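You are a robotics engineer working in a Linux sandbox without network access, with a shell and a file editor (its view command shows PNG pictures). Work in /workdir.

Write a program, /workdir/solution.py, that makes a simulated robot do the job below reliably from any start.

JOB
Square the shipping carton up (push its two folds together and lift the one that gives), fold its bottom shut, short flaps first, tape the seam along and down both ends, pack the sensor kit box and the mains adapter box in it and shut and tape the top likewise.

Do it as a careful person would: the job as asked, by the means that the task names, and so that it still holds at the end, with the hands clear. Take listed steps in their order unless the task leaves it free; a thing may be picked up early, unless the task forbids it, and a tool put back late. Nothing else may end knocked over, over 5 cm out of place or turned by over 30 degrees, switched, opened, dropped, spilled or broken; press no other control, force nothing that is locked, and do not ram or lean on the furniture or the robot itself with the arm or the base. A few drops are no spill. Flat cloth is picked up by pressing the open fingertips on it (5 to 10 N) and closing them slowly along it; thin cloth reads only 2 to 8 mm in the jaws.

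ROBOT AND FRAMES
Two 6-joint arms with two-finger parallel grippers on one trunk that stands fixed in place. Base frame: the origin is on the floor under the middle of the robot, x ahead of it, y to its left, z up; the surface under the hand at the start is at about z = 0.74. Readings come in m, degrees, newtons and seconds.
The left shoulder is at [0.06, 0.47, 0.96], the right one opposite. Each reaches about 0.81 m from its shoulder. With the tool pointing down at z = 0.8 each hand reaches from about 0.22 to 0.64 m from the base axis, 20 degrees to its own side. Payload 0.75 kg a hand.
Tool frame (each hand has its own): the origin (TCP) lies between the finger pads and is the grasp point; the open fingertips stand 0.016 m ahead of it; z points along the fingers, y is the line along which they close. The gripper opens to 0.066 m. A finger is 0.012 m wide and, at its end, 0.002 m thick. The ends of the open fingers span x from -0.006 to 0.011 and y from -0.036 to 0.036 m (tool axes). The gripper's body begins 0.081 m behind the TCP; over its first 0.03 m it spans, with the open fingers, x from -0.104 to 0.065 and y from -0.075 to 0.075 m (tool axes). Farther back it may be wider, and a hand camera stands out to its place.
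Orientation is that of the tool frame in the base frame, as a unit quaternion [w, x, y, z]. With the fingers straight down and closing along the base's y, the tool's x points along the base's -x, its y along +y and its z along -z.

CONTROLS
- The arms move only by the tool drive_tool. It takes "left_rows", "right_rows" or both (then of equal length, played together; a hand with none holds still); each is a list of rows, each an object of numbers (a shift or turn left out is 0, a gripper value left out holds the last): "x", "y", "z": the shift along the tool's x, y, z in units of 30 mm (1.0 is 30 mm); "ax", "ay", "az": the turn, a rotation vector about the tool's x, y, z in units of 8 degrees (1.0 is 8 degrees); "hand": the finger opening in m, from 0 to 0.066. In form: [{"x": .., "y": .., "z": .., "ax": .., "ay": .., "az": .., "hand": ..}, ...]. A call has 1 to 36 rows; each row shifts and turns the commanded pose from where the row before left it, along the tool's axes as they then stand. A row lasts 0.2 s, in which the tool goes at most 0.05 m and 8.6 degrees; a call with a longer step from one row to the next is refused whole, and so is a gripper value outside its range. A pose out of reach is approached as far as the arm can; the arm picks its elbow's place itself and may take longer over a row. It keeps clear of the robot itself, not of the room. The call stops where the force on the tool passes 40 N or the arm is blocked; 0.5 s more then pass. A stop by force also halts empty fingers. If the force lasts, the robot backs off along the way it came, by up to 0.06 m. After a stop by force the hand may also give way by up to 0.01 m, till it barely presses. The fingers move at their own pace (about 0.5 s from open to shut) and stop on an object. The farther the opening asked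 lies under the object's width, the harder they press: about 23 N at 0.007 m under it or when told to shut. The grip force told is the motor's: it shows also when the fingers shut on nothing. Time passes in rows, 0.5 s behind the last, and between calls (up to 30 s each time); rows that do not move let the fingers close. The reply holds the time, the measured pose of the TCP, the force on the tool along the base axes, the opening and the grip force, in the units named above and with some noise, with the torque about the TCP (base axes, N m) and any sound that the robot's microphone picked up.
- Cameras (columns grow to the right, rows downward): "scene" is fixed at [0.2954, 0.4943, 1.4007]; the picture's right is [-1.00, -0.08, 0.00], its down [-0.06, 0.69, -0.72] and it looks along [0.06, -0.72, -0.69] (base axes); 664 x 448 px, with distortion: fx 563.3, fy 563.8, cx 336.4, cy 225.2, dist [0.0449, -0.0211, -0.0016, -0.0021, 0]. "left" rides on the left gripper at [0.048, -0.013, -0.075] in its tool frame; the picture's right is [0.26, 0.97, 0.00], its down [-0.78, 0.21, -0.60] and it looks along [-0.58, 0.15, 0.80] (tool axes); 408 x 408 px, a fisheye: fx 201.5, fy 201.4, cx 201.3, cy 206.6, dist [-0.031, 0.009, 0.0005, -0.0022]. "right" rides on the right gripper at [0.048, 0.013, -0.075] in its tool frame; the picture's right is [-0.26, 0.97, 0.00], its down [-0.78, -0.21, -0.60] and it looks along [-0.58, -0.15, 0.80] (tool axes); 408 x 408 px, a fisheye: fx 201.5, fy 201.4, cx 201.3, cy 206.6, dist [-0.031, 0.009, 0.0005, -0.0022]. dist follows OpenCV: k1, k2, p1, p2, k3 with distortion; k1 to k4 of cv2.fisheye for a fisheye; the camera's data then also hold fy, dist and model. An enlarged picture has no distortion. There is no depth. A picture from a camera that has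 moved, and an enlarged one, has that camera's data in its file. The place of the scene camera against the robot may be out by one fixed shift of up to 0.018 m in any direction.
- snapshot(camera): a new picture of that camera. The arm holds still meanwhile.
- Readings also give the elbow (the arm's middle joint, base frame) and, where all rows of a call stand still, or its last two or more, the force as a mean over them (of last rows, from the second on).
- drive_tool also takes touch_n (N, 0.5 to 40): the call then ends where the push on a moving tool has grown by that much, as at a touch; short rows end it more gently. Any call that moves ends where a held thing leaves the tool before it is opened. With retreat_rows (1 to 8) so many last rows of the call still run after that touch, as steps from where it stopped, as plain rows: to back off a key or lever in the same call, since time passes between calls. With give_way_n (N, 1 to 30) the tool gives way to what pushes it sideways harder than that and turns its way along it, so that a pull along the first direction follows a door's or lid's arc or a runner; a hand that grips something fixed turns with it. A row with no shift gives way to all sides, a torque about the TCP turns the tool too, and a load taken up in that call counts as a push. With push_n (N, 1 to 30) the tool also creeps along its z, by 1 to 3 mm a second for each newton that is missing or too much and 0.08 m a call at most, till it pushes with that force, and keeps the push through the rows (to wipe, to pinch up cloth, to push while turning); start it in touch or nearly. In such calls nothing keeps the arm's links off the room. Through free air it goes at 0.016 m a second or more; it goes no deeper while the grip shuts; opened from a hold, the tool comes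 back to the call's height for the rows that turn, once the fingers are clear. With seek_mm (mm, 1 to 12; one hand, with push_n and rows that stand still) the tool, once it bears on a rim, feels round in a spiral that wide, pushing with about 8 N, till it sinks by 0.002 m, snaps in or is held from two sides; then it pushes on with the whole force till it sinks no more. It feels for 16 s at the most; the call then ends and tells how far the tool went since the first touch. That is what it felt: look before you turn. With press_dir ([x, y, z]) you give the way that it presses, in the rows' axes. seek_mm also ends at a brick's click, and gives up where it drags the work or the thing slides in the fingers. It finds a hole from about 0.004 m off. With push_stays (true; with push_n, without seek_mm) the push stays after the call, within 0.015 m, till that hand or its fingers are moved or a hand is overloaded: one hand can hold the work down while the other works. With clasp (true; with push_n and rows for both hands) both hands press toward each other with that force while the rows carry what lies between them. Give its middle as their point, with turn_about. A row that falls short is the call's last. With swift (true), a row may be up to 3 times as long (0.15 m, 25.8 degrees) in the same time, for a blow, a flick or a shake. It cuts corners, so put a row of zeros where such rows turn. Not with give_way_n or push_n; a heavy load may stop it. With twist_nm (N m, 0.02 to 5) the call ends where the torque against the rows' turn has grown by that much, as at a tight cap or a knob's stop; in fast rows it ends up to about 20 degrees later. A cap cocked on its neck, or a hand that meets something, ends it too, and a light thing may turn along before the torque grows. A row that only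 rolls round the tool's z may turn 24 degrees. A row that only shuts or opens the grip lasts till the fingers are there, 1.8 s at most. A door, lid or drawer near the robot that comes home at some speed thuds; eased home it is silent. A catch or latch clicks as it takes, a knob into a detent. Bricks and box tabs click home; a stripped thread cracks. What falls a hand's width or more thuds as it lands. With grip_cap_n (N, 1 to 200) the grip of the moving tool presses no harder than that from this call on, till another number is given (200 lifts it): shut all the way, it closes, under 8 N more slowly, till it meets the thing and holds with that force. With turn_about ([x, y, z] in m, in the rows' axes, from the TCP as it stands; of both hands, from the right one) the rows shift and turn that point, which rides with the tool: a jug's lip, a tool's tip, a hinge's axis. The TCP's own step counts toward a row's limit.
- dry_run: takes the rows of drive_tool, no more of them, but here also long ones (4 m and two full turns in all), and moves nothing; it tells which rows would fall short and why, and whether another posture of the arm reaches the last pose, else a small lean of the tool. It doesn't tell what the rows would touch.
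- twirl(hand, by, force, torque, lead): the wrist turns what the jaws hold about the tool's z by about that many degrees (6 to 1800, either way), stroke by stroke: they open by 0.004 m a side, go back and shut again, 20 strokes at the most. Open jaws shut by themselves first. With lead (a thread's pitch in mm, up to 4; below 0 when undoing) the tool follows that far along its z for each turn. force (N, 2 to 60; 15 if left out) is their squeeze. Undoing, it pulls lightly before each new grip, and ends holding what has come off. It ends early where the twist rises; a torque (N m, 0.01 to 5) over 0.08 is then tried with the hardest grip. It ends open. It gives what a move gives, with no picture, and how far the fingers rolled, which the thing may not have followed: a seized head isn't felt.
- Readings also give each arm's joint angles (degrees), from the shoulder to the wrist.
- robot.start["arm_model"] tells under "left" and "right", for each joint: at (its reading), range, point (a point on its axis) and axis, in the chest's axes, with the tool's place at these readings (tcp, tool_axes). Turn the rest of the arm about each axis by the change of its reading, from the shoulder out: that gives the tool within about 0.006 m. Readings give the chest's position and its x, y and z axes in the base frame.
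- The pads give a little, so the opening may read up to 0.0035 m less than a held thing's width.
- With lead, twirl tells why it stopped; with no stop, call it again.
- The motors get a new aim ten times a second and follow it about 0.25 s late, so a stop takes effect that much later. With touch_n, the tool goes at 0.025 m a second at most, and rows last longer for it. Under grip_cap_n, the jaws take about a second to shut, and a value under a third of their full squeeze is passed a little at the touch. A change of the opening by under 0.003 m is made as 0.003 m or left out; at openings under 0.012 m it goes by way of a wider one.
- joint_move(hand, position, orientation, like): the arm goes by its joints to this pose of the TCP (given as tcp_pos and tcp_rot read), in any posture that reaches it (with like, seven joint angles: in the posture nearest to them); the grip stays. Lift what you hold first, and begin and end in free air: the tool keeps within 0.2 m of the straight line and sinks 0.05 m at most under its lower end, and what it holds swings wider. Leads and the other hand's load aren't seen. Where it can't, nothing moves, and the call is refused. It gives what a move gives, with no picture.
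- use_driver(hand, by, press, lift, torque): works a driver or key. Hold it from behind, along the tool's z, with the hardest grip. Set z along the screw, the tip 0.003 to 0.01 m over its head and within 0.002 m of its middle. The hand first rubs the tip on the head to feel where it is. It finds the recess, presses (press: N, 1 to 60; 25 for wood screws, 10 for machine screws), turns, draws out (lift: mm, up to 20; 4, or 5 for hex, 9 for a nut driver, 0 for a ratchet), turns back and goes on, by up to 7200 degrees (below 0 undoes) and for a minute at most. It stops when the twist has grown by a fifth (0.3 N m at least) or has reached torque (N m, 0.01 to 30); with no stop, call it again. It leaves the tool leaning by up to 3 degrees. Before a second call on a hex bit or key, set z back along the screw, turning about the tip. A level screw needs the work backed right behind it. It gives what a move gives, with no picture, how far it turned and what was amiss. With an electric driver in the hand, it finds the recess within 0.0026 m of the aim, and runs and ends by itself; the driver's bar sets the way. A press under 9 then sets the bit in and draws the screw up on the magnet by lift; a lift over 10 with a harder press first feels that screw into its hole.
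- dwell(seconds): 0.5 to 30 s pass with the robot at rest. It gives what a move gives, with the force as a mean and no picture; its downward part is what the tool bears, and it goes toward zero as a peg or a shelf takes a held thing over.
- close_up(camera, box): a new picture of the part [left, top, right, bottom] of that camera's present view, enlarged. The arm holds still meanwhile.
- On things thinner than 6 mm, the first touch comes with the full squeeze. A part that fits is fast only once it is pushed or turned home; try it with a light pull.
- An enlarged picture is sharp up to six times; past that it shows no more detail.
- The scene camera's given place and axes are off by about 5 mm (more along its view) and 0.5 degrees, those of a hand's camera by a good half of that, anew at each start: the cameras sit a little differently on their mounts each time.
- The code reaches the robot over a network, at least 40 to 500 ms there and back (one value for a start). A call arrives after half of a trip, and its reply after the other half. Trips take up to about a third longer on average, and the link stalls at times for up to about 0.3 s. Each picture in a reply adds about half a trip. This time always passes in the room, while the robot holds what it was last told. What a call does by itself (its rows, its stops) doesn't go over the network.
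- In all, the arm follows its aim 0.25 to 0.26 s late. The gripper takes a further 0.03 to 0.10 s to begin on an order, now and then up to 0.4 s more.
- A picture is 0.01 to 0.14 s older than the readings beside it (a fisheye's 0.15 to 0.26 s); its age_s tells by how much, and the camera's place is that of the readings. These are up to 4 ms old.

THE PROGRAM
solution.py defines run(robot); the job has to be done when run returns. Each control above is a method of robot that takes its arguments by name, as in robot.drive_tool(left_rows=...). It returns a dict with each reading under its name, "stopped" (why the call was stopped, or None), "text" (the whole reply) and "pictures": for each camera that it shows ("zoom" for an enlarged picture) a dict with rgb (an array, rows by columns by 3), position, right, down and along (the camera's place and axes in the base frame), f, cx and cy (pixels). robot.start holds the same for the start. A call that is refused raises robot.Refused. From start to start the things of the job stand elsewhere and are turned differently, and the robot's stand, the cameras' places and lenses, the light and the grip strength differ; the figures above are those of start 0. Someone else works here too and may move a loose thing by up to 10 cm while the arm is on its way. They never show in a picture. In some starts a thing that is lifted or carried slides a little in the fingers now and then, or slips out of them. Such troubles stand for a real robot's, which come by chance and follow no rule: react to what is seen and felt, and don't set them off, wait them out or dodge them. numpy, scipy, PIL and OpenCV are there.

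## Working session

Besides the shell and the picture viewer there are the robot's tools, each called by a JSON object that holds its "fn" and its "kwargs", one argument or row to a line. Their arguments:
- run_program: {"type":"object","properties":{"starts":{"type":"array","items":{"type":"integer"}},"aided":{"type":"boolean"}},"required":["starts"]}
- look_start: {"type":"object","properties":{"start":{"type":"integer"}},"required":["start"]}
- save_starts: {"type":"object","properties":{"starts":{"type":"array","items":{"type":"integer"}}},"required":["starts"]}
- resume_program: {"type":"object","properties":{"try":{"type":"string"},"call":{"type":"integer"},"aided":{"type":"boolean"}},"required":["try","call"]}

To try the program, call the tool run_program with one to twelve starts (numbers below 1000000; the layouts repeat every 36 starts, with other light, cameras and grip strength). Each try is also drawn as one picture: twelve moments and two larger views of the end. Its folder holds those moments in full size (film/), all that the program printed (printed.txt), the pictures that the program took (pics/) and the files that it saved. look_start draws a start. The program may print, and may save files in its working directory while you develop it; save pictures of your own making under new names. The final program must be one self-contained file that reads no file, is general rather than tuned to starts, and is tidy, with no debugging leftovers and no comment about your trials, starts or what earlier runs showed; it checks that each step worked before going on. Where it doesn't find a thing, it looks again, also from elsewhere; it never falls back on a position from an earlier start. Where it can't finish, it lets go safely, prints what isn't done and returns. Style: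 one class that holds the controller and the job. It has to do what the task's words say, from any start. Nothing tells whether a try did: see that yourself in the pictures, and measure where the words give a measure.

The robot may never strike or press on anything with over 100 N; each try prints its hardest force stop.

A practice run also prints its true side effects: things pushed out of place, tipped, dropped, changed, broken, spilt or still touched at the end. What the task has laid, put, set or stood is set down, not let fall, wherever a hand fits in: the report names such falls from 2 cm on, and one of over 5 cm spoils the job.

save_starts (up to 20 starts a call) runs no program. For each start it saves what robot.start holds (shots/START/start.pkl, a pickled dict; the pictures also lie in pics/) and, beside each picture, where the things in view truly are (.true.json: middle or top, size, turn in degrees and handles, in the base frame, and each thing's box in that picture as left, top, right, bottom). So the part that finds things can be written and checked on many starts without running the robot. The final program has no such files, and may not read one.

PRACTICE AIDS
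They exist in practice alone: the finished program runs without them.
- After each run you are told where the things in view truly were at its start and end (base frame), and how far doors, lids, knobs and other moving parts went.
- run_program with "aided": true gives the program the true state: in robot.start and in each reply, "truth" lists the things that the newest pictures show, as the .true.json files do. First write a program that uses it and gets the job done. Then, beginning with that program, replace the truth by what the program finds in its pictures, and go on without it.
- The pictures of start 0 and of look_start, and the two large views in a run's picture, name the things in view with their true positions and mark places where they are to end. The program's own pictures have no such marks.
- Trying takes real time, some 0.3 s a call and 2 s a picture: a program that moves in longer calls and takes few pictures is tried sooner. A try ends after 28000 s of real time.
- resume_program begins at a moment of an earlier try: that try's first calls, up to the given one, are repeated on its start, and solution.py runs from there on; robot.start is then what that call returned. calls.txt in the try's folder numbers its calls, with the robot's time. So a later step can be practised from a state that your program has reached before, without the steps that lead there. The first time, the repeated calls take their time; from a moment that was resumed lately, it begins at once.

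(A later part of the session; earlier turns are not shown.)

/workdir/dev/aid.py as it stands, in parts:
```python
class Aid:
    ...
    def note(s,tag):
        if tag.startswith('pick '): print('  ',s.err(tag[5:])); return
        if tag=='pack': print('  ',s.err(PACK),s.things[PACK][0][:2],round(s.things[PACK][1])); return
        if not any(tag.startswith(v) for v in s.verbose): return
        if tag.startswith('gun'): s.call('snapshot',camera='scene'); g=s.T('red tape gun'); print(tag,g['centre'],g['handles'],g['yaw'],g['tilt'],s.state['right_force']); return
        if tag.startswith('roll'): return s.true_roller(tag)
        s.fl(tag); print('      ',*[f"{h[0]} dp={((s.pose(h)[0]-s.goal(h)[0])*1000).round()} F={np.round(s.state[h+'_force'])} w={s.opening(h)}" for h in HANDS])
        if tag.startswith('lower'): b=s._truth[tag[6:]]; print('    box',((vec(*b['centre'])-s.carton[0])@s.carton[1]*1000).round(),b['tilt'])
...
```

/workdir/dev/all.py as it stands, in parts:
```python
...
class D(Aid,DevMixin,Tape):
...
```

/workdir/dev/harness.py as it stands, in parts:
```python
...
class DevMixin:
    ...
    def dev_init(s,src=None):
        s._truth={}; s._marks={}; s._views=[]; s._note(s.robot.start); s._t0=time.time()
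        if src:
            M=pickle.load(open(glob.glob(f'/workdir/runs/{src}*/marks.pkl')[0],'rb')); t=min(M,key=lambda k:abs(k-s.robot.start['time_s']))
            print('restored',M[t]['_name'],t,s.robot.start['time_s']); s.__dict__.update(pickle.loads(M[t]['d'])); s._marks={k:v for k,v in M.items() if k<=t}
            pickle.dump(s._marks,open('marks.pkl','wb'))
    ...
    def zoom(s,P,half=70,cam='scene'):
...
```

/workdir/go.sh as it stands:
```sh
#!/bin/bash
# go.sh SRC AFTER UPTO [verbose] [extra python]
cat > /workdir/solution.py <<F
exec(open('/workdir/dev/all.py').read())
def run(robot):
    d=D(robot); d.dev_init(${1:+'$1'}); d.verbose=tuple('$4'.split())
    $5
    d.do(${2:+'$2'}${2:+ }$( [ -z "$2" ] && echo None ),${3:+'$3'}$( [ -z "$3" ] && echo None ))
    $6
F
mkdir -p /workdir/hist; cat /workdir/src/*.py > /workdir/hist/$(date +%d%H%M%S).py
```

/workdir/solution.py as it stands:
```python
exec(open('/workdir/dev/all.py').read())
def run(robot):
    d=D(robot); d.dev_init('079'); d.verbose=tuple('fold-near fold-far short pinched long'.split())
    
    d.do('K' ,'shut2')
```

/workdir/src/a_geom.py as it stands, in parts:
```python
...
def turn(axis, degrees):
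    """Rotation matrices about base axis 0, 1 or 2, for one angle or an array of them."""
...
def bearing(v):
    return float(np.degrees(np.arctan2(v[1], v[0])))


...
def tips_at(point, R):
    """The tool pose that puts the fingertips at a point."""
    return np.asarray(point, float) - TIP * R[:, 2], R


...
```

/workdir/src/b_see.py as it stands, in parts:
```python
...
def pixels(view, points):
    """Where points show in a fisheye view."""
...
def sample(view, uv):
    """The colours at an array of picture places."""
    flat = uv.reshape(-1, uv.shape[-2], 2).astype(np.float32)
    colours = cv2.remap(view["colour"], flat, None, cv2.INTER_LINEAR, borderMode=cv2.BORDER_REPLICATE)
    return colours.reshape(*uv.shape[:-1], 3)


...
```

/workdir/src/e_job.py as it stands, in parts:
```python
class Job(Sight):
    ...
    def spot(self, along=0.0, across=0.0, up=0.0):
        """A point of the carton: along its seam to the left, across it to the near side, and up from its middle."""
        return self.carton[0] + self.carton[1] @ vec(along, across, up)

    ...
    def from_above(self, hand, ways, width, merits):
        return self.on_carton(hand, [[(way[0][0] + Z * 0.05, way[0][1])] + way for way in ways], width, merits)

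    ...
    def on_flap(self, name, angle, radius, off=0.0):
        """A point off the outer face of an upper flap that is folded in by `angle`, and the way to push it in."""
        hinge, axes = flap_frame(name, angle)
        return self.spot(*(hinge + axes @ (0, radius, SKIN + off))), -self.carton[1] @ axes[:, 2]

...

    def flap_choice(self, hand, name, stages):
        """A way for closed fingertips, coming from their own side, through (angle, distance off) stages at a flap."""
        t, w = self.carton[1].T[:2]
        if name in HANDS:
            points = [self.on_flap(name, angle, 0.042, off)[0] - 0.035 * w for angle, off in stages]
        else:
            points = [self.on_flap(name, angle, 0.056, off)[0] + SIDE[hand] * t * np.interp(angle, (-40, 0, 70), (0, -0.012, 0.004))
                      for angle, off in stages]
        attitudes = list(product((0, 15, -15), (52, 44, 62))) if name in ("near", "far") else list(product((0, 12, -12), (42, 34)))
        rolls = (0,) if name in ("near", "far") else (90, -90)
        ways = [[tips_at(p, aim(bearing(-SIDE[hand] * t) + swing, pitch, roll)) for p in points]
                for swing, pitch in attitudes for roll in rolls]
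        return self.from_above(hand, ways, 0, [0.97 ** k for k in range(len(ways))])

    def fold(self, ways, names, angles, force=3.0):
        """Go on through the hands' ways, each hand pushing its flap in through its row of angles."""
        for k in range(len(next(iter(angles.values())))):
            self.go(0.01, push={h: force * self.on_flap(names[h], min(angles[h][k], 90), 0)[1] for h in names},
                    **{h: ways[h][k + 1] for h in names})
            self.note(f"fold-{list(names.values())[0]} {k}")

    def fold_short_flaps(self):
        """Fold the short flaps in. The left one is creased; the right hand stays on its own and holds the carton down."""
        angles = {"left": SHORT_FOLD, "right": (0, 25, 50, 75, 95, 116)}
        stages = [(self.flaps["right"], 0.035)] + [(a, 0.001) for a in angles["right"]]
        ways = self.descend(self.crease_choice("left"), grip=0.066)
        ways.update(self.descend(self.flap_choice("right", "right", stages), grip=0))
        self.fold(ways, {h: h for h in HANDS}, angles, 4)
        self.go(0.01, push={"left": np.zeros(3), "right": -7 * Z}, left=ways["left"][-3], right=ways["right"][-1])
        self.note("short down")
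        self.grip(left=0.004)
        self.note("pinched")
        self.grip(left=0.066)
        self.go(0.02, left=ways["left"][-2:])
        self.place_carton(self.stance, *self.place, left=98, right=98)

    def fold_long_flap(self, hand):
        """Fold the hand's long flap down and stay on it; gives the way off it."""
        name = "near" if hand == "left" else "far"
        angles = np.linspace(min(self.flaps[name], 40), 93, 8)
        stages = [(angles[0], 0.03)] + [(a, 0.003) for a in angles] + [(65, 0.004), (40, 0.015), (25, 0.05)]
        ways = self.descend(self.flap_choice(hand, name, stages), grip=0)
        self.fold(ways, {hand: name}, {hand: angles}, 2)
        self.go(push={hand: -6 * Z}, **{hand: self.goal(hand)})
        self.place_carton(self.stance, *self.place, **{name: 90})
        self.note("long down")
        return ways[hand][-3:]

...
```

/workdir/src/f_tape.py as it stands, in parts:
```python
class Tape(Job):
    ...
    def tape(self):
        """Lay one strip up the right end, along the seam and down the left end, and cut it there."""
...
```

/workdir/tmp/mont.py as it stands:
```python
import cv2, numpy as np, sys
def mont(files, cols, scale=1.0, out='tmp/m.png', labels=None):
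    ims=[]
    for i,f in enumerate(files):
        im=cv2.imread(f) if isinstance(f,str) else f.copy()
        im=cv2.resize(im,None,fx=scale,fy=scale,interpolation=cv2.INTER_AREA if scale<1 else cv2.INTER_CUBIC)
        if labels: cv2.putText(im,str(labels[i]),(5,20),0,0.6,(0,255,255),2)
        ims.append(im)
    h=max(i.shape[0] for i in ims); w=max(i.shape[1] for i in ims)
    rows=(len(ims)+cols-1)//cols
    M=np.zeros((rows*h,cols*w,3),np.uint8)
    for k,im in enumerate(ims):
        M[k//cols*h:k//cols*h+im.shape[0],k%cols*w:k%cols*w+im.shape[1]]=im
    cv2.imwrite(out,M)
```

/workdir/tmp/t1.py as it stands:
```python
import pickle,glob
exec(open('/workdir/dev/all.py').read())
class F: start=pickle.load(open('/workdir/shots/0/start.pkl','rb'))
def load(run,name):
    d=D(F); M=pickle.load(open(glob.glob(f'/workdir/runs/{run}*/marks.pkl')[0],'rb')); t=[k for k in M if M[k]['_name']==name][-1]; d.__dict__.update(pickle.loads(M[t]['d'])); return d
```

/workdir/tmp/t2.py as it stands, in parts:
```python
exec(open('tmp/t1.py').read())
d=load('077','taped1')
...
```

View /workdir/tmp/m.png

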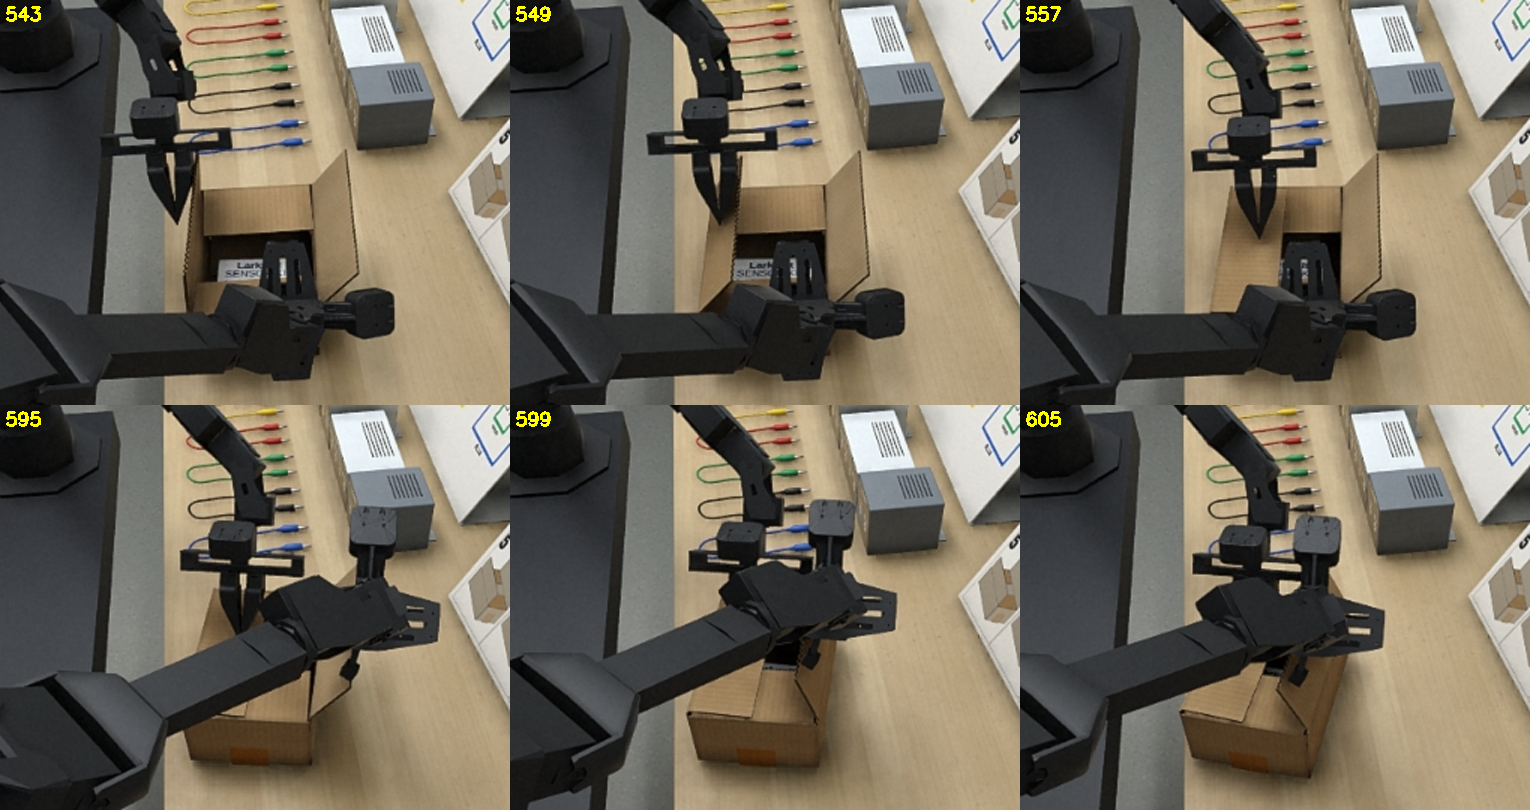

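```bash
cd /workdir && python3 - <<'E'
s=open('src/e_job.py').read()
a=s.index("    def flap_choice(self"); b=s.index("    def fold_short_flaps(")
s=s[:a]+'''    def flap_choice(self, hand, name, stages):
        """A way for closed fingertips, coming from their own side, through (angle, distance off) stages at a flap."""
        t, w = self.carton[1].T[:2]
        if name in HANDS:
            points = [self.on_flap(name, angle, 0.042, off)[0] - 0.035 * w for angle, off in stages]
            attitudes = product((0, 12, -12), (42, 34), (90, -90))
        else:
            points = [self.on_flap(name, angle, 0.052, off)[0] for angle, off in stages]
            attitudes = product(np.sign(stages[0][1]) * vec(12, 0, -15), (62, 55) if hand == "left" else (55, 46), (0,))
        ways = [[tips_at(p, aim(bearing(-SIDE[hand] * t) + swing, pitch, roll)) for p in points]
                for swing, pitch, roll in attitudes]
        return self.from_above(hand, ways, 0, [0.95 ** k for k in range(len(ways))])

    def fold(self, ways, names, angles, force):
        """Go on through the hands' ways, each hand pushing its flap through its row of angles against its spring."""
        for k in range(len(next(iter(angles.values())))):
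            push = {h: force * min(k / 2, 1) * self.on_flap(names[h], min(angles[h][k], 90), 0)[1] for h in names}
            self.go(0.01, push=push, **{h: ways[h][k + 1] for h in names})
            self.note(f"fold-{list(names.values())[0]} {k}")

'''+s[b:]
s=s.replace('''        angles = np.linspace(min(self.flaps[name], 40), 93, 8)
        stages = [(angles[0], 0.03)] + [(a, 0.003) for a in angles] + [(65, 0.004), (40, 0.015), (25, 0.05)]''','''        angles = np.linspace(np.clip(self.flaps[name], -12, 40), 90, 6)
        stages = [(angles[0], 0.06)] + [(a, 0.005) for a in angles] + [(65, 0.005), (40, 0.015), (25, 0.05)]''')
open('src/e_job.py','w').write(s)
E
./go.sh 079 K shut2 "fold-near fold-far long"
```

```text
(no output)
```

{"fn": "resume_program", "kwargs": {
  "try": "079_start9",
  "call": 446,
  "aided": true
}}

```text
start 9: the program ran to its end; ended at 994 s after 89 calls; force stops 0; side effects: none; picture: runs/082_start9/film.png
truly, at the start (base frame, m): sensor kit box middle [0.631, 0.087, 0.76], turned 86.0 degrees; shipping carton inside top [0.406, -0.058, 0.818], turned -90.0 degrees; mains adapter box middle [0.5, 0.184, 0.76], turned 149.0 degrees; shipping carton back bottom flap middle [0.36, -0.208, 0.751], turned to 0.0 degrees (shut 90.0, open 0.0); shipping carton left bottom flap middle [0.366, -0.028, 0.748], turned to 0.0 degrees (shut 90.0, open 0.0); shipping carton front bottom flap middle [0.361, -0.058, 0.742], turned to 0.0 degrees (shut 90.0, open 0.0); blue patch lead middle [0.363, 0.322, 0.743]; shipping carton right bottom flap middle [0.364, -0.238, 0.744], turned to -0.0 degrees (shut 90.0, open 0.0); shipping carton back wall middle [0.449, -0.209, 0.751], turned to 178.0 degrees (shut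 90.0, open 0.0); shipping carton left wall middle [0.45, -0.029, 0.748], turned to 2.0 degrees (shut 90.0, open 0.0); blue patch plug middle [0.472, 0.298, 0.746], turned -90.0 degrees; shipping carton right wall middle [0.449, -0.239, 0.744], turned to 2.0 degrees (shut 90.0, open 0.0); blue patch plug middle [0.472, 0.346, 0.746], turned -90.0 degrees; shipping carton left top flap middle [0.535, -0.029, 0.748], turned to 0.0 degrees (shut 90.0, open 0.0); shipping carton back top flap middle [0.538, -0.209, 0.751], turned to 0.0 degrees (shut 90.0, open 0.0); shipping carton front top flap middle [0.539, -0.059, 0.742], turned to 0.0 degrees (shut 90.0, open 0.0)
truly, at the end (base frame, m): shipping carton middle [0.454, -0.01, 0.792], turned -98.0 degrees; sensor kit box middle [0.379, -0.004, 0.765], turned -9.0 degrees; shipping carton right top flap middle [0.366, -0.07, 0.84], turned to 88.8 degrees (shut 90.0, open 0.0); shipping carton back top flap middle [0.331, 0.002, 0.866], turned to 52.8 degrees (shut 90.0, open 0.0); shipping carton left top flap middle [0.389, 0.066, 0.836], turned to 94.8 degrees (shut 90.0, open 0.0); shipping carton right wall middle [0.362, -0.108, 0.792], turned to 87.4 degrees (shut 90.0, open 0.0); shipping carton front top flap middle [0.428, -0.006, 0.87], turned to 44.6 degrees (shut 90.0, open 0.0); shipping carton left wall middle [0.393, 0.104, 0.792], turned to 87.4 degrees (shut 90.0, open 0.0); shipping carton back wall middle [0.301, 0.006, 0.792], turned to 92.6 degrees (shut 90.0, open 0.0); shipping carton left bottom flap middle [0.389, 0.066, 0.746], turned to 90.7 degrees (shut 90.0, open 0.0); blue patch lead middle [0.363, 0.322, 0.743]; blue patch plug middle [0.472, 0.298, 0.746], turned -90.0 degrees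; blue patch plug middle [0.472, 0.346, 0.746], turned -90.0 degrees; black patch lead middle [0.363, 0.426, 0.743]; black patch plug middle [0.472, 0.402, 0.746], turned -90.0 degrees
truly, parts that move: shipping carton back bottom flap turns from 90 (shut) to 0 (open) degrees: 0 at the start, 0 to 90.1 on the way, 90.1 at the end; shipping carton left bottom flap turns from 90 (shut) to 0 (open) degrees: 0 at the start, 0 to 90.9 on the way, 90.7 at the end; shipping carton front bottom flap turns from 90 (shut) to 0 (open) degrees: 0 at the start, 0 to 90.2 on the way, 90 at the end; shipping carton right bottom flap turns from 90 (shut) to 0 (open) degrees: -0 at the start, -0 to 89.9 on the way, 89.8 at the end; shipping carton back wall turns from 90 (shut) to 0 (open) degrees: 178 at the start, 92.5 to 178 on the way, 92.6 at the end; shipping carton left wall turns from 90 (shut) to 0 (open) degrees: 2 at the start, 2 to 87.5 on the way, 87.4 at the end; shipping carton right wall turns from 90 (shut) to 0 (open) degrees: 2 at the start, 2 to 87.5 on the way, 87.4 at the end; shipping carton left top flap turns from 90 (shut) to 0 (open) degrees: 0 at the start, 0 to 172 on the way, 94.8 at the end
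 yaw=82 tilt=90       l dp=[-1.  1.  0.] F=[-4.  5.  1.] w=0.0 r dp=[-0. -3. -3.] F=[2. 2. 1.] w=0.0657
[500] fold-near 1 wall 87 l95 r89 f-34 b51 c=[ 0.379 -0.002  0.792] yaw=82 tilt=90       l dp=[2. 1. 0.] F=[-3.  5.  1.] w=0.0 r dp=[-0. -3. -3.] F=[3. 1. 1.] w=0.0657
[502] fold-near 2 wall 87 l95 r89 f-34 b60 c=[ 0.379 -0.002  0.792] yaw=82 tilt=90       l dp=[ 1.  1. -0.] F=[-4.  5.  2.] w=0.0 r dp=[-1. -3. -3.] F=[2. 2. 1.] w=0.0657
[504] fold-near 3 wall 87 l95 r89 f-34 b69 c=[ 0.38  -0.002  0.792] yaw=82 tilt=90       l dp=[0. 1. 0.] F=[-5.  5.  3.] w=0.0 r dp=[-1. -3. -3.] F=[ 2.  1. -1.] w=0.0657
[506] fold-near 4 wall 87 l95 r89 f-34 b79 c=[ 0.38  -0.002  0.792] yaw=82 tilt=90       l dp=[-0.  2.  0.] F=[-4.  6.  4.] w=0.0 r dp=[-1. -3. -3.] F=[2. 2. 2.] w=0.0657
[508] fold-near 5 wall 87 l95 r90 f-34 b89 c=[ 0.38  -0.002  0.792] yaw=82 tilt=90       l dp=[-1.  1.  1.] F=[-3.  5.  6.] w=0.0 r dp=[-1. -3. -3.] F=[ 1.  2. -1.] w=0.0657
[510] long down wall 87 l95 r90 f-34 b90 c=[ 0.38  -0.002  0.792] yaw=82 tilt=90       l dp=[-0.  1. -0.] F=[-3.  3.  8.] w=0.0 r dp=[-1. -3. -3.] F=[ 3.  1. -0.] w=0.0657
[518] fold-far 0 wall 87 l95 r90 f-6 b90 c=[ 0.38  -0.002  0.792] yaw=82 tilt=90       l dp=[-0.  1. -0.] F=[-2.  2.  9.] w=0.0 r dp=[ 7. -2.  4.] F=[10.  5. -0.] w=0.0
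[520] fold-far 1 wall 87 l95 r90 f10 b90 c=[ 0.38  -0.002  0.792] yaw=82 tilt=90       l dp=[-0.  1. -0.] F=[-2.  3.  8.] w=0.0 r dp=[ 3. -1.  1.] F=[ 9.  4. -1.] w=0.0
[522] fold-far 2 wall 87 l95 r90 f24 b90 c=[ 0.38  -0.002  0.792] yaw=82 tilt=90       l dp=[-0.  1. -0.] F=[-3.  3.  9.] w=0.0 r dp=[ 3. -2.  1.] F=[10.  4. -1.] w=0.0
[524] fold-far 3 wall 87 l95 r90 f37 b90 c=[ 0.38  -0.002  0.792] yaw=82 tilt=90       l dp=[-0.  1. -0.] F=[-2.  3. 10.] w=0.0 r dp=[10. -3.  7.] F=[11.  4.  0.] w=0.0
[526] fold-far 4 wall 87 l95 r90 f53 b90 c=[ 0.38  -0.002  0.792] yaw=82 tilt=90       l dp=[-0.  1. -0.] F=[-2.  2.  8.] w=0.0 r dp=[12. -3. 13.] F=[7. 1. 4.] w=0.0
[528] fold-far 5 wall 87 l95 r90 f76 b90 c=[ 0.38  -0.002  0.792] yaw=82 tilt=90       l dp=[-0.  1. -0.] F=[-2.  1.  8.] w=0.0 r dp=[13. -3. 13.] F=[ 4. -1.  8.] w=0.0
[530] long down wall 87 l95 r90 f85 b90 c=[ 0.38  -0.002  0.792] yaw=82 tilt=90       l dp=[-0.  1. -0.] F=[-2.  2.  9.] w=0.0 r dp=[12. -3.  8.] F=[6. 2. 7.] w=0.0
[535] carton upright true [ 0.378 -0.002] [82. -2. 95. 89. 53. 45.] guess- [-1.  2.  1.  2. -0.  1. -3.  5.] fit- [-0.  1. -0.  0. -2. -3. -3. -1.] 0.68
== MARK shut2 call 535 t=992.9 real=138
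```

```bash
cd /workdir && head -10 runs/082_start9/printed.txt | cut -c1-190
```

```text
restored K 863.5 863.8
[472] fold-near 0 wall 87 l95 r108 f-34 b-10 c=[0.38  0.001 0.792] yaw=85 tilt=90       l dp=[-6. -3.  3.] F=[-6.  5.  2.] w=0.0 r dp=[5. 3. 7.] F=[ 1.  0. 17.] w=0.0
[474] fold-near 1 wall 87 l95 r108 f-34 b7 c=[0.38  0.001 0.792] yaw=85 tilt=90       l dp=[-2. -2.  1.] F=[-4.  4.  0.] w=0.0 r dp=[5. 3. 7.] F=[ 0.  0. 17.] w=0.0
[476] fold-near 2 wall 87 l95 r108 f-34 b22 c=[0.38  0.001 0.792] yaw=85 tilt=90       l dp=[-2. -0.  1.] F=[-7.  4.  2.] w=0.0 r dp=[5. 3. 7.] F=[ 0. -0. 17.] w=0.0
[478] fold-near 3 wall 87 l95 r108 f-34 b43 c=[0.38  0.001 0.792] yaw=85 tilt=90       l dp=[-3. -1.  2.] F=[-7.  7.  6.] w=0.0 r dp=[5. 3. 7.] F=[ 0. -1. 17.] w=0.0
[480] fold-near 4 wall 87 l95 r108 f-34 b65 c=[0.38  0.001 0.792] yaw=85 tilt=90       l dp=[-3. -1.  2.] F=[-6.  6.  6.] w=0.0 r dp=[5. 3. 7.] F=[ 0.  0. 16.] w=0.0
[482] fold-near 5 wall 87 l95 r108 f-34 b87 c=[0.38  0.001 0.792] yaw=85 tilt=90       l dp=[-3. -1.  2.] F=[-4.  5.  7.] w=0.0 r dp=[5. 3. 7.] F=[-0. -0. 17.] w=0.0
[484] long down wall 87 l95 r108 f-34 b91 c=[0.38  0.001 0.792] yaw=85 tilt=90       l dp=[-2. -2. -1.] F=[-2.  2.  8.] w=0.0 r dp=[5. 3. 7.] F=[ 0. -0. 17.] w=0.0
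[490] carton upright true [ 0.379 -0.002] [ 82.  -2.  95.  89.  51. -34.] guess- [-2.  3.  3.  2.  3.  9. -1.  1.] fit- [-2.  2.  0.  0. -0.  1. -1.  2.] 0.75
== MARK near call 490 t=933.5 real=74
```

```bash
cd /workdir && sed -i 's/self.fold(ways, {hand: name}, {hand: angles}, 2)/self.fold(ways, {hand: name}, {hand: angles}, 2.7)/; s/self.go(push={hand: -6 \* Z}, \*\*{hand: self.goal(hand)})/self.go(push={hand: -8 * Z}, **{hand: [self.goal(hand)] * 2})/' src/e_job.py && ./go.sh 082 shut2 back2 "held roll gun" "" "d.watch('left',d.spot(0.1,0,0),[(-90,25),(-70,30)],0.12); d.watch('right',d.spot(-0.1,0,0),[(110,25),(90,30),(70,30)],0.12)"
```

```text
(no output)
```

{"fn": "resume_program", "kwargs": {
  "try": "082_start9",
  "call": 535,
  "aided": true
}}

```text
start 9: the program ran to its end; ended at 1185 s after 96 calls; force stops 0; side effects: none; picture: runs/083_start9/film.png
truly, at the start (base frame, m): sensor kit box middle [0.631, 0.087, 0.76], turned 86.0 degrees; shipping carton inside top [0.406, -0.058, 0.818], turned -90.0 degrees; mains adapter box middle [0.5, 0.184, 0.76], turned 149.0 degrees; shipping carton back bottom flap middle [0.36, -0.208, 0.751], turned to 0.0 degrees (shut 90.0, open 0.0); shipping carton left bottom flap middle [0.366, -0.028, 0.748], turned to 0.0 degrees (shut 90.0, open 0.0); shipping carton front bottom flap middle [0.361, -0.058, 0.742], turned to 0.0 degrees (shut 90.0, open 0.0); blue patch lead middle [0.363, 0.322, 0.743]; shipping carton right bottom flap middle [0.364, -0.238, 0.744], turned to -0.0 degrees (shut 90.0, open 0.0); shipping carton back wall middle [0.449, -0.209, 0.751], turned to 178.0 degrees (shut 90.0, open 0.0); shipping carton left wall middle [0.45, -0.029, 0.748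], turned to 2.0 degrees (shut 90.0, open 0.0); blue patch plug middle [0.472, 0.298, 0.746], turned -90.0 degrees; shipping carton right wall middle [0.449, -0.239, 0.744], turned to 2.0 degrees (shut 90.0, open 0.0); blue patch plug middle [0.472, 0.346, 0.746], turned -90.0 degrees; shipping carton left top flap middle [0.535, -0.029, 0.748], turned to 0.0 degrees (shut 90.0, open 0.0); shipping carton back top flap middle [0.538, -0.209, 0.751], turned to 0.0 degrees (shut 90.0, open 0.0); shipping carton front top flap middle [0.539, -0.059, 0.742], turned to 0.0 degrees (shut 90.0, open 0.0)
truly, at the end (base frame, m): shipping carton middle [0.461, -0.104, 0.792], turned -58.0 degrees; red tape gun middle [0.541, -0.408, 0.769], turned -14.0 degrees; shipping carton left wall middle [0.341, -0.056, 0.792], turned to 87.5 degrees (shut 90.0, open 0.0); shipping carton right wall middle [0.454, -0.238, 0.792], turned to 87.5 degrees (shut 90.0, open 0.0); shipping carton left top flap middle [0.363, -0.087, 0.836], turned to 94.6 degrees (shut 90.0, open 0.0); shipping carton right top flap middle [0.433, -0.206, 0.839], turned to 90.0 degrees (shut 90.0, open 0.0); shipping carton front top flap middle [0.429, -0.124, 0.843], turned to 90.3 degrees (shut 90.0, open 0.0); shipping carton back top flap middle [0.367, -0.17, 0.843], turned to 90.1 degrees (shut 90.0, open 0.0); shipping carton front bottom flap middle [0.429, -0.124, 0.742], turned to 90.0 degrees (shut 90.0, open 0.0); shipping carton back wall middle [0.334, -0.19, 0.792], turned to 92.5 degrees (shut 90.0, open 0.0); shipping carton back bottom flap middle [0.367, -0.17, 0.742], turned to 90.0 degrees (shut 90.0, open 0.0); blue patch lead middle [0.363, 0.322, 0.743]; blue patch plug middle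 [0.472, 0.298, 0.746], turned -90.0 degrees; blue patch plug middle [0.472, 0.346, 0.746], turned -90.0 degrees; black patch plug middle [0.472, 0.402, 0.746], turned -90.0 degrees; black patch lead middle [0.363, 0.426, 0.743]
truly, parts that move: shipping carton back bottom flap turns from 90 (shut) to 0 (open) degrees: 0 at the start, 0 to 90.1 on the way, 90 at the end; shipping carton left bottom flap turns from 90 (shut) to 0 (open) degrees: 0 at the start, 0 to 90.9 on the way, 90.7 at the end; shipping carton front bottom flap turns from 90 (shut) to 0 (open) degrees: 0 at the start, 0 to 90.2 on the way, 90 at the end; shipping carton right bottom flap turns from 90 (shut) to 0 (open) degrees: -0 at the start, -0 to 89.9 on the way, 89.7 at the end; shipping carton back wall turns from 90 (shut) to 0 (open) degrees: 178 at the start, 92.5 to 178 on the way, 92.5 at the end; shipping carton left wall turns from 90 (shut) to 0 (open) degrees: 2 at the start, 2 to 87.5 on the way, 87.5 at the end; shipping carton right wall turns from 90 (shut) to 0 (open) degrees: 2 at the start, 2 to 87.5 on the way, 87.5 at the end; shipping carton left top flap turns from 90 (shut) to 0 (open) degrees: 0 at the start, 0 to 172 on the way, 94.6 at the end
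941 -0.0162  1.1704 -0.7314  3.2381  0.1975] 0.83
[578] roll -0.135 0.002 -20 true [-137.    0.    4.] read [-136.   -1.    2.] F [-4. -6. -6.] carton [-2. -1. -0.] 0
[580] roll -0.1213 0.002 -20 true [-122.    0.    6.] read [-121.   -1.    5.] F [-9. -5. -5.] carton [-2. -1. -0.] 0
[582] roll -0.1213 0.05 -20 true [-117.   -6.   62.] read [-114.   -4.   61.] F [-4.  0. -5.] carton [-2. -1. -0.] 0
[584] roll -0.1213 0.07 -20 true [-113.   -6.   78.] read [-107.   -3.   81.] F [ 0. -2. -8.] carton [-2. -1. -0.] 0
[586] roll -0.1 0.072 -15 true [-78.  -2.  78.] read [-73.   1.  80.] F [-3. -6. -4.] carton [-2. -1. -0.] 0
[588] roll -0.095 0.0648 -10 true [-73.   3.  69.] read [-71.   5.  69.] F [-2. -5.  1.] carton [-2. -1. -0.] 0
[590] roll -0.07 0.0648 0 true [-48.   5.  69.] read [-46.   6.  68.] F [-2. -2.  0.] carton [-2. -1. -0.] 0
[592] roll -0.04 0.0648 15 true [-10.  -1.  70.] read [-9. -1. 69.] F [-3.  4.  2.] carton [-2. -1. -0.] 0
[597] roll 0.07 0.0648 28 true [80. -1. 69.] read [79. -2. 68.] F [-6.  3.  3.] carton [-3. -1. -0.] 0
[599] roll 0.1 0.0648 38 true [123.   8.  55.] read [121.   8.  56.] F [-4.  4. -5.] carton [-3. -1. -0.] 0
[601] roll 0.113 0.063 45 true [126.   8.  53.] read [124.   7.  53.] F [-8.  5. -6.] carton [-3. -1. -0.] 0
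[603] roll 0.1218 0.052 50 true [130.   6.  44.] read [125.   4.  45.] F [-9.  6. -5.] carton [-4. -1. -0.] 0
[605] roll 0.1213 0.046 53 true [125.   3.  38.] read [115.   4.  44.] F [-5.  6. -3.] carton [-4. -1. -0.] 0
  !![606] heard: rip, snap, rip
[607] roll 0.1213 0.006 53 true [125.   3.  -1.] read [114.   4.   5.] F [ 4.  0. -2.] carton [-5. -1. -0.] 0
== MARK laid call 607 t=1127.8 real=171
  !![608] heard: snap
[609] roll 0.1213 0.005 44 true [124.   4.  -6.] read [113.   4.  -1.] F [11. -6. -6.] carton [-5. -1. -0.] 0
[611] roll 0.155 0.005 35 true [174.   4.  -6.] read [161.   5.  -4.] F [ 9. -6. -6.] carton [-5. -1. -0.] 0
[613] roll 0.16 0.09 15 true [182.   3.  87.] read [170.   5.  87.] F [ 7. -5. -3.] carton [-5. -1. -0.] 0
== MARK taped2 call 614 t=1141.3 real=189
  !![615] the left upper arm leant on something, up to 11 N
gun over [0.539, -0.408, 0.857] [[0.446, -0.412, 0.877]] -9.0 12 [0.9, -0.8, -7.0]
gun down [0.54, -0.408, 0.769] [[0.445, -0.403, 0.77]] -14.0 0 [-3.2, -0.9, 1.8]
[627] carton upright true [ 0.398 -0.147] [122.  -2.  95.  90.  90.  90.] guess- [-3.  4.  0.  2. -1. -0. -0. -0.] fit- [ -0.   0.  -0.   1.  -1.   2.  -4. -14.] 0.59
== MARK back2 call 627 t=1174.6 real=219
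```

```bash
cd /workdir && head -14 runs/083_start9/printed.txt | cut -c1-190
```

```text
restored shut2 992.9 993.3
   station [  0.39  -0.15 125.  ] 8
[553] carton upright true [ 0.396 -0.144] [122.  -2.  95.  89.  53.  44.] guess- [-6. -6.  3.  2. -1. -3. -2. -1.] fit- [-1.  1.  0. -0. -1.  1. -1. -0.] 0.76
== MARK carried3 call 553 t=1029.1 real=37
[561] held wall 87 l95 r90 f90 b90 c=[ 0.396 -0.144  0.792] yaw=122 tilt=90       l dp=[-3. -0.  6.] F=[-0.  2. 20.] w=0.0591 r dp=[-2. -3. -3.] F=[2. 0. 1.] w=0.0657
   recheck tape gun [  0.4396  -0.4071 -12.8724] 0.87
   tape g err [ 2. -1.] 0.1
   in hand [ 1.9941 -0.0162  1.1704 -0.7314  3.2381  0.1975] 0.83
[578] roll -0.135 0.002 -20 true [-137.    0.    4.] read [-136.   -1.    2.] F [-4. -6. -6.] carton [-2. -1. -0.] 0
[580] roll -0.1213 0.002 -20 true [-122.    0.    6.] read [-121.   -1.    5.] F [-9. -5. -5.] carton [-2. -1. -0.] 0
[582] roll -0.1213 0.05 -20 true [-117.   -6.   62.] read [-114.   -4.   61.] F [-4.  0. -5.] carton [-2. -1. -0.] 0
[584] roll -0.1213 0.07 -20 true [-113.   -6.   78.] read [-107.   -3.   81.] F [ 0. -2. -8.] carton [-2. -1. -0.] 0
[586] roll -0.1 0.072 -15 true [-78.  -2.  78.] read [-73.   1.  80.] F [-3. -6. -4.] carton [-2. -1. -0.] 0
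[588] roll -0.095 0.0648 -10 true [-73.   3.  69.] read [-71.   5.  69.] F [-2. -5.  1.] carton [-2. -1. -0.] 0
```

```bash
cd /workdir && ls runs/083_start9/pics | grep png | tr '\n' ' '; tail -22 runs/083_start9/calls.txt | cut -c1-150
```

```text
605_right.png 622_left.png 624_right.png 632_scene.png 637_right.png 643_right.png 649_scene.png 651_scene.png 653_scene.png 655_scene.png 657_scene.png 659_scene.png 661_scene.png 663_scene.png 668_scene.png 670_scene.png 672_scene.png 674_scene.png 676_scene.png 678_scene.png 680_scene.png 682_scene.png 684_scene.png 690_scene.png 692_scene.png 696_left.png 698_right.png 700_left.png 702_right.png 610 1133.2 s drive_tool
611 1133.6 s snapshot
612 1138.8 s drive_tool
613 1139.3 s snapshot
614 1141.3 s drive_tool
615 1149.7 s drive_tool
616 1151.7 s drive_tool
617 1153.0 s drive_tool
618 1154.3 s drive_tool
619 1154.9 s snapshot
620 1158.6 s drive_tool
621 1159.0 s snapshot
622 1161.1 s drive_tool
623 1163.1 s drive_tool
624 1166.4 s drive_tool
625 1167.0 s snapshot
626 1174.6 s drive_tool
627 1175.0 s snapshot
628 1180.5 s drive_tool
629 1180.9 s snapshot
630 1184.4 s drive_tool
631 1184.8 s snapshot
```

View /workdir/runs/083_start9/film.png

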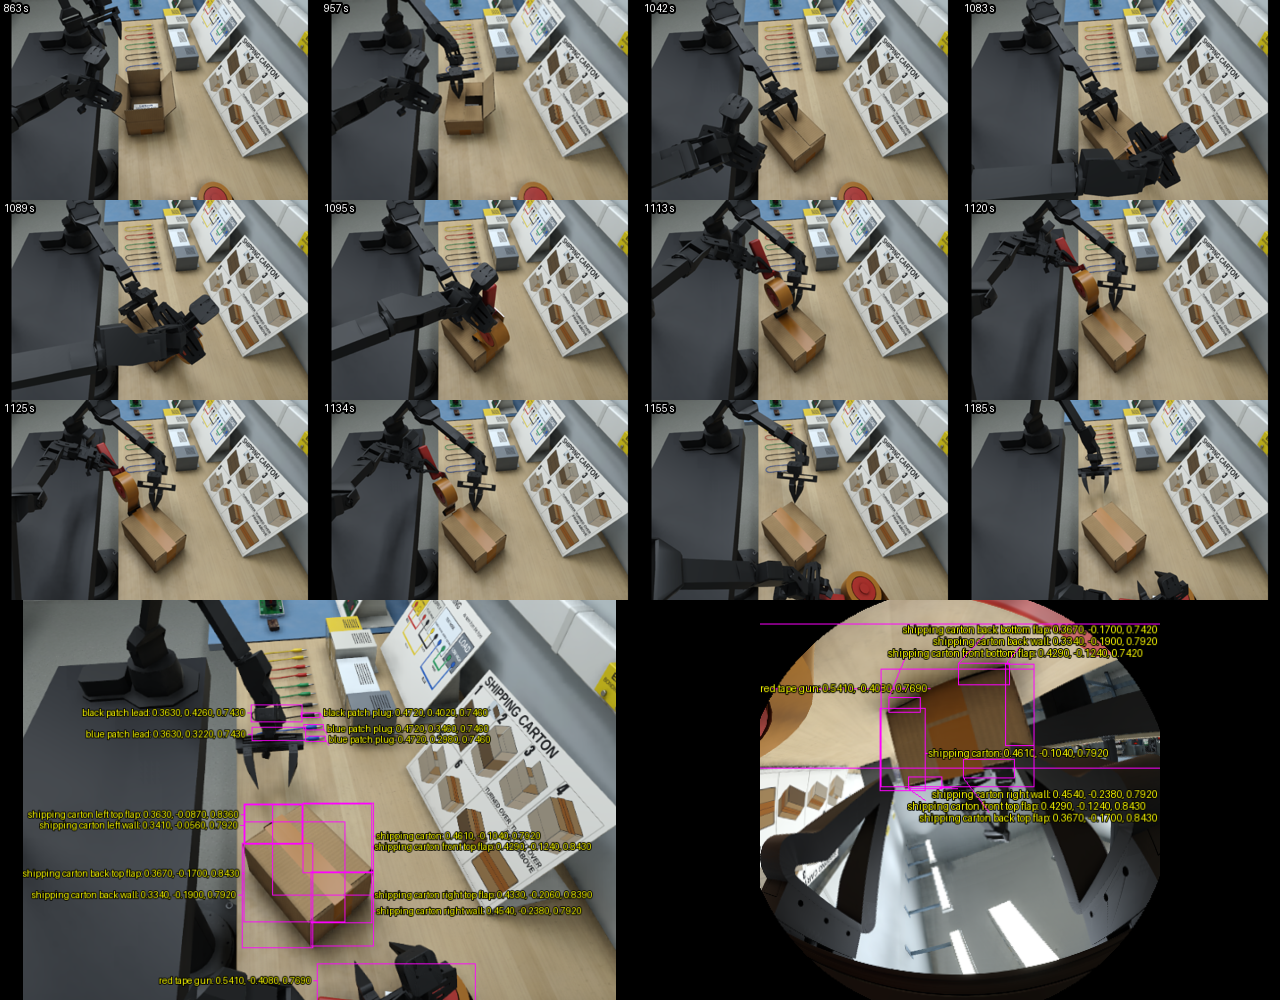

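```bash
cd /workdir && python3 - <<'E'
exec(open('tmp/mont.py').read())
P='runs/083_start9/pics/'
ims=[cv2.resize(cv2.imread(P+'700_left.png')[40:240,110:310],None,fx=3,fy=3,interpolation=cv2.INTER_CUBIC),cv2.resize(cv2.imread(P+'702_right.png')[30:230,110:310],None,fx=3,fy=3,interpolation=cv2.INTER_CUBIC)]
ims=[np.clip(255*(i/255.)**0.6,0,255).astype('u1') for i in ims]
mont(ims,2)
E
```

```text
(no output)
```

View /workdir/tmp/m.png

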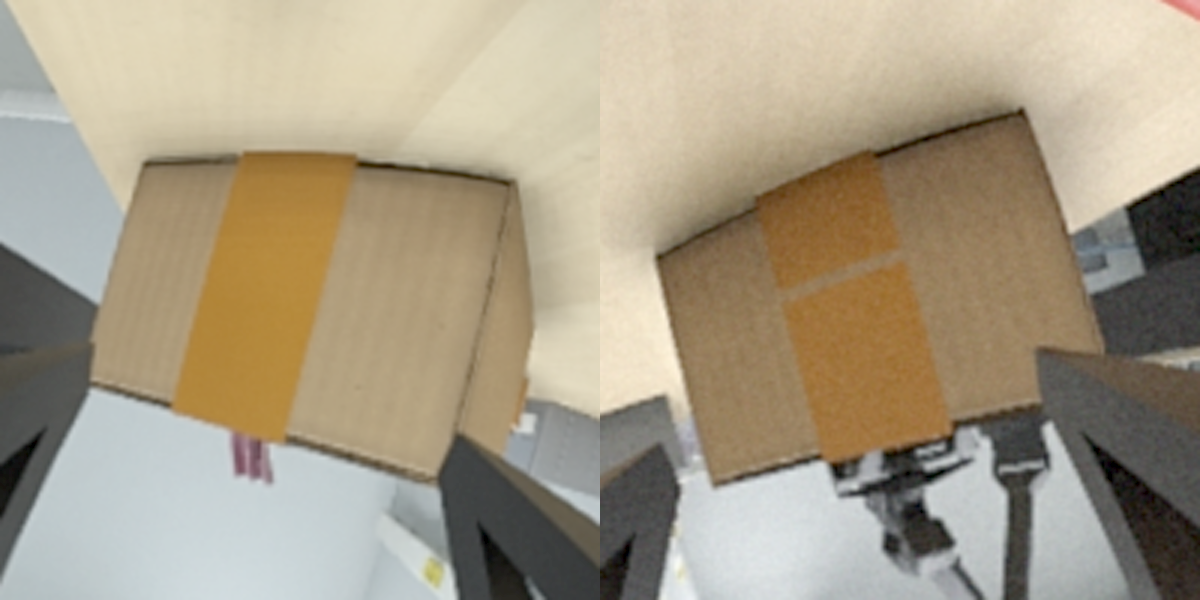

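```bash
cd /workdir && grep -n "roll" runs/076_start9/printed.txt runs/077_start9/printed.txt | cut -c1-170 | tail -14; ls *.md notes* 2>/dev/null; python3 - <<'E'
import pickle,glob,sys
exec(open('tmp/t1.py').read())
exec(open('tmp/mont.py').read())
V=pickle.load(open('runs/083_start9/views.pkl','rb'))
print([(v['n'],v['hand']) for v in V])
d=load('083','back2')
ims=[]
v=[v for v in V if v['hand']=='right'][1]
g=v['truth']['red tape gun']; G=turn(2,g['yaw']); H=vec(*g['handles'][0])
xs=np.arange(0.13,0.28,0.0002); ys=np.arange(0.06,-0.08,-0.0002)
P=np.stack(np.meshgrid(xs,ys,[0.027]),-1)[:,:,0]
v['colour']=v['colour'].astype('f4')
im=sample(v,pixels(v,H+P@G.T))[:,:,::-1]
im=np.clip(255*(im/255)**0.6,0,255).astype('u1').copy()
for x in np.arange(0.14,0.28,0.02): cv2.line(im,(int((x-0.13)/0.0002),0),(int((x-0.13)/0.0002),15),(0,255,255),1); cv2.putText(im,f'{x:.2f}',(int((x-0.13)/0.0002)-15,30),0,0.5,(0,0,255))
for y in np.arange(-0.06,0.06,0.02): cv2.putText(im,f'{y:.2f}',(0,int((0.06-y)/0.0002)+5),0,0.5,(0,0,255))
cv2.imwrite('tmp/m.png',im)
E
```

```text
runs/076_start9/printed.txt:20:[300] roll 0.1 0.0648 38 true [101.   3.  69.] read [106.   1.  67.] F [-6.  5.  3.] carton [-2.  1.  1.] 0
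runs/076_start9/printed.txt:21:[302] roll 0.115 0.061 46 true [125.  11.  51.] read [126.   7.  50.] F [-9.  7. -8.] carton [-2.  1.  1.] 0
runs/076_start9/printed.txt:22:[304] roll 0.1218 0.048 53 true [125.   6.  39.] read [125.   4.  40.] F [-4.  3. -4.] carton [-2.  1.  1.] 0
runs/076_start9/printed.txt:23:[306] roll 0.1213 0.044 56 true [125.   7.  30.] read [118.   4.  38.] F [-3.  7. -5.] carton [-2.  1.  1.] 0
runs/076_start9/printed.txt:24:[308] roll 0.1213 0.008 57 true [125.   8.  -5.] read [116.   3.   4.] F [ 5. -0. -1.] carton [-2.  1.  1.] 0
runs/076_start9/printed.txt:27:[310] roll 0.1213 0.008 35 true [128.  11.   1.] read [117.   6.   6.] F [12. -7. -1.] carton [-2.  1.  1.] 0
runs/076_start9/printed.txt:28:[312] roll 0.1213 -0.025 35 true [150.   3. -30.] read [125.   6. -24.] F [10. -1.  4.] carton [-15.   0.   1.] 2
runs/076_start9/printed.txt:29:[314] roll 0.16 -0.02 35 true [192.   2. -29.] read [168.   8. -24.] F [-8.  6. -5.] carton [-15.   0.   1.] 2
runs/076_start9/printed.txt:31:    self.roll(TAPE_OFF[6:])
runs/076_start9/printed.txt:33:  File "/workdir/src/f_tape.py", line 106, in roll
runs/076_start9/printed.txt:34:    self.go(0.006, right=self.roller_at(along, up, lean), push={"right": ahead * t + upward * Z})
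runs/077_start9/printed.txt:3:[310] roll 0.1213 0.005 44 true [125.  -3.  -6.] read [114.   6.  -2.] F [11. -6. -4.] carton [-4.  1.  1.] 0
runs/077_start9/printed.txt:4:[312] roll 0.155 0.005 35 true [170.  -5.  -6.] read [159.   6.  -5.] F [ 1. -2. -6.] carton [-4.  1.  1.] 0
runs/077_start9/printed.txt:5:[314] roll 0.16 0.09 15 true [180.  -5.  87.] read [169.   6.  85.] F [ 3. -2. -7.] carton [-4.  1.  1.] 0
[(551, 'left'), (553, 'right'), (566, 'right'), (572, 'right'), (625, 'left'), (627, 'right')]
```

View /workdir/tmp/m.png

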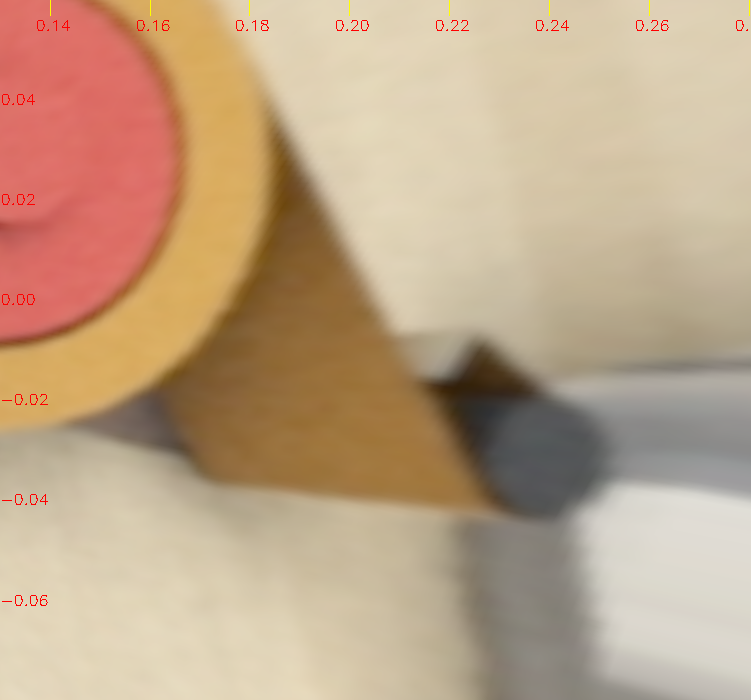

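```bash
cd /workdir && cat > solution.py <<'E'
exec(open('/workdir/dev/all.py').read())
def run(robot):
    d=D(robot); d.dev_init('083'); d.verbose=('roll',)
    import builtins
    global TAPE_OFF
    TAPE_OFF=TAPE_OFF[:5]
    d.cut=lambda:None
    d.tape()
    print('----')
    for up in (0.04,0.034,0.028,0.022,0.016,0.011,0.006):
        d.roll([(0.1213,up,53,-4.5,0)]); print(repr(d.heard[-30:])); d.heard=''
        d.zoom(d.spot(0.11,0,0.04),32)
E
```

```text
(no output)
```

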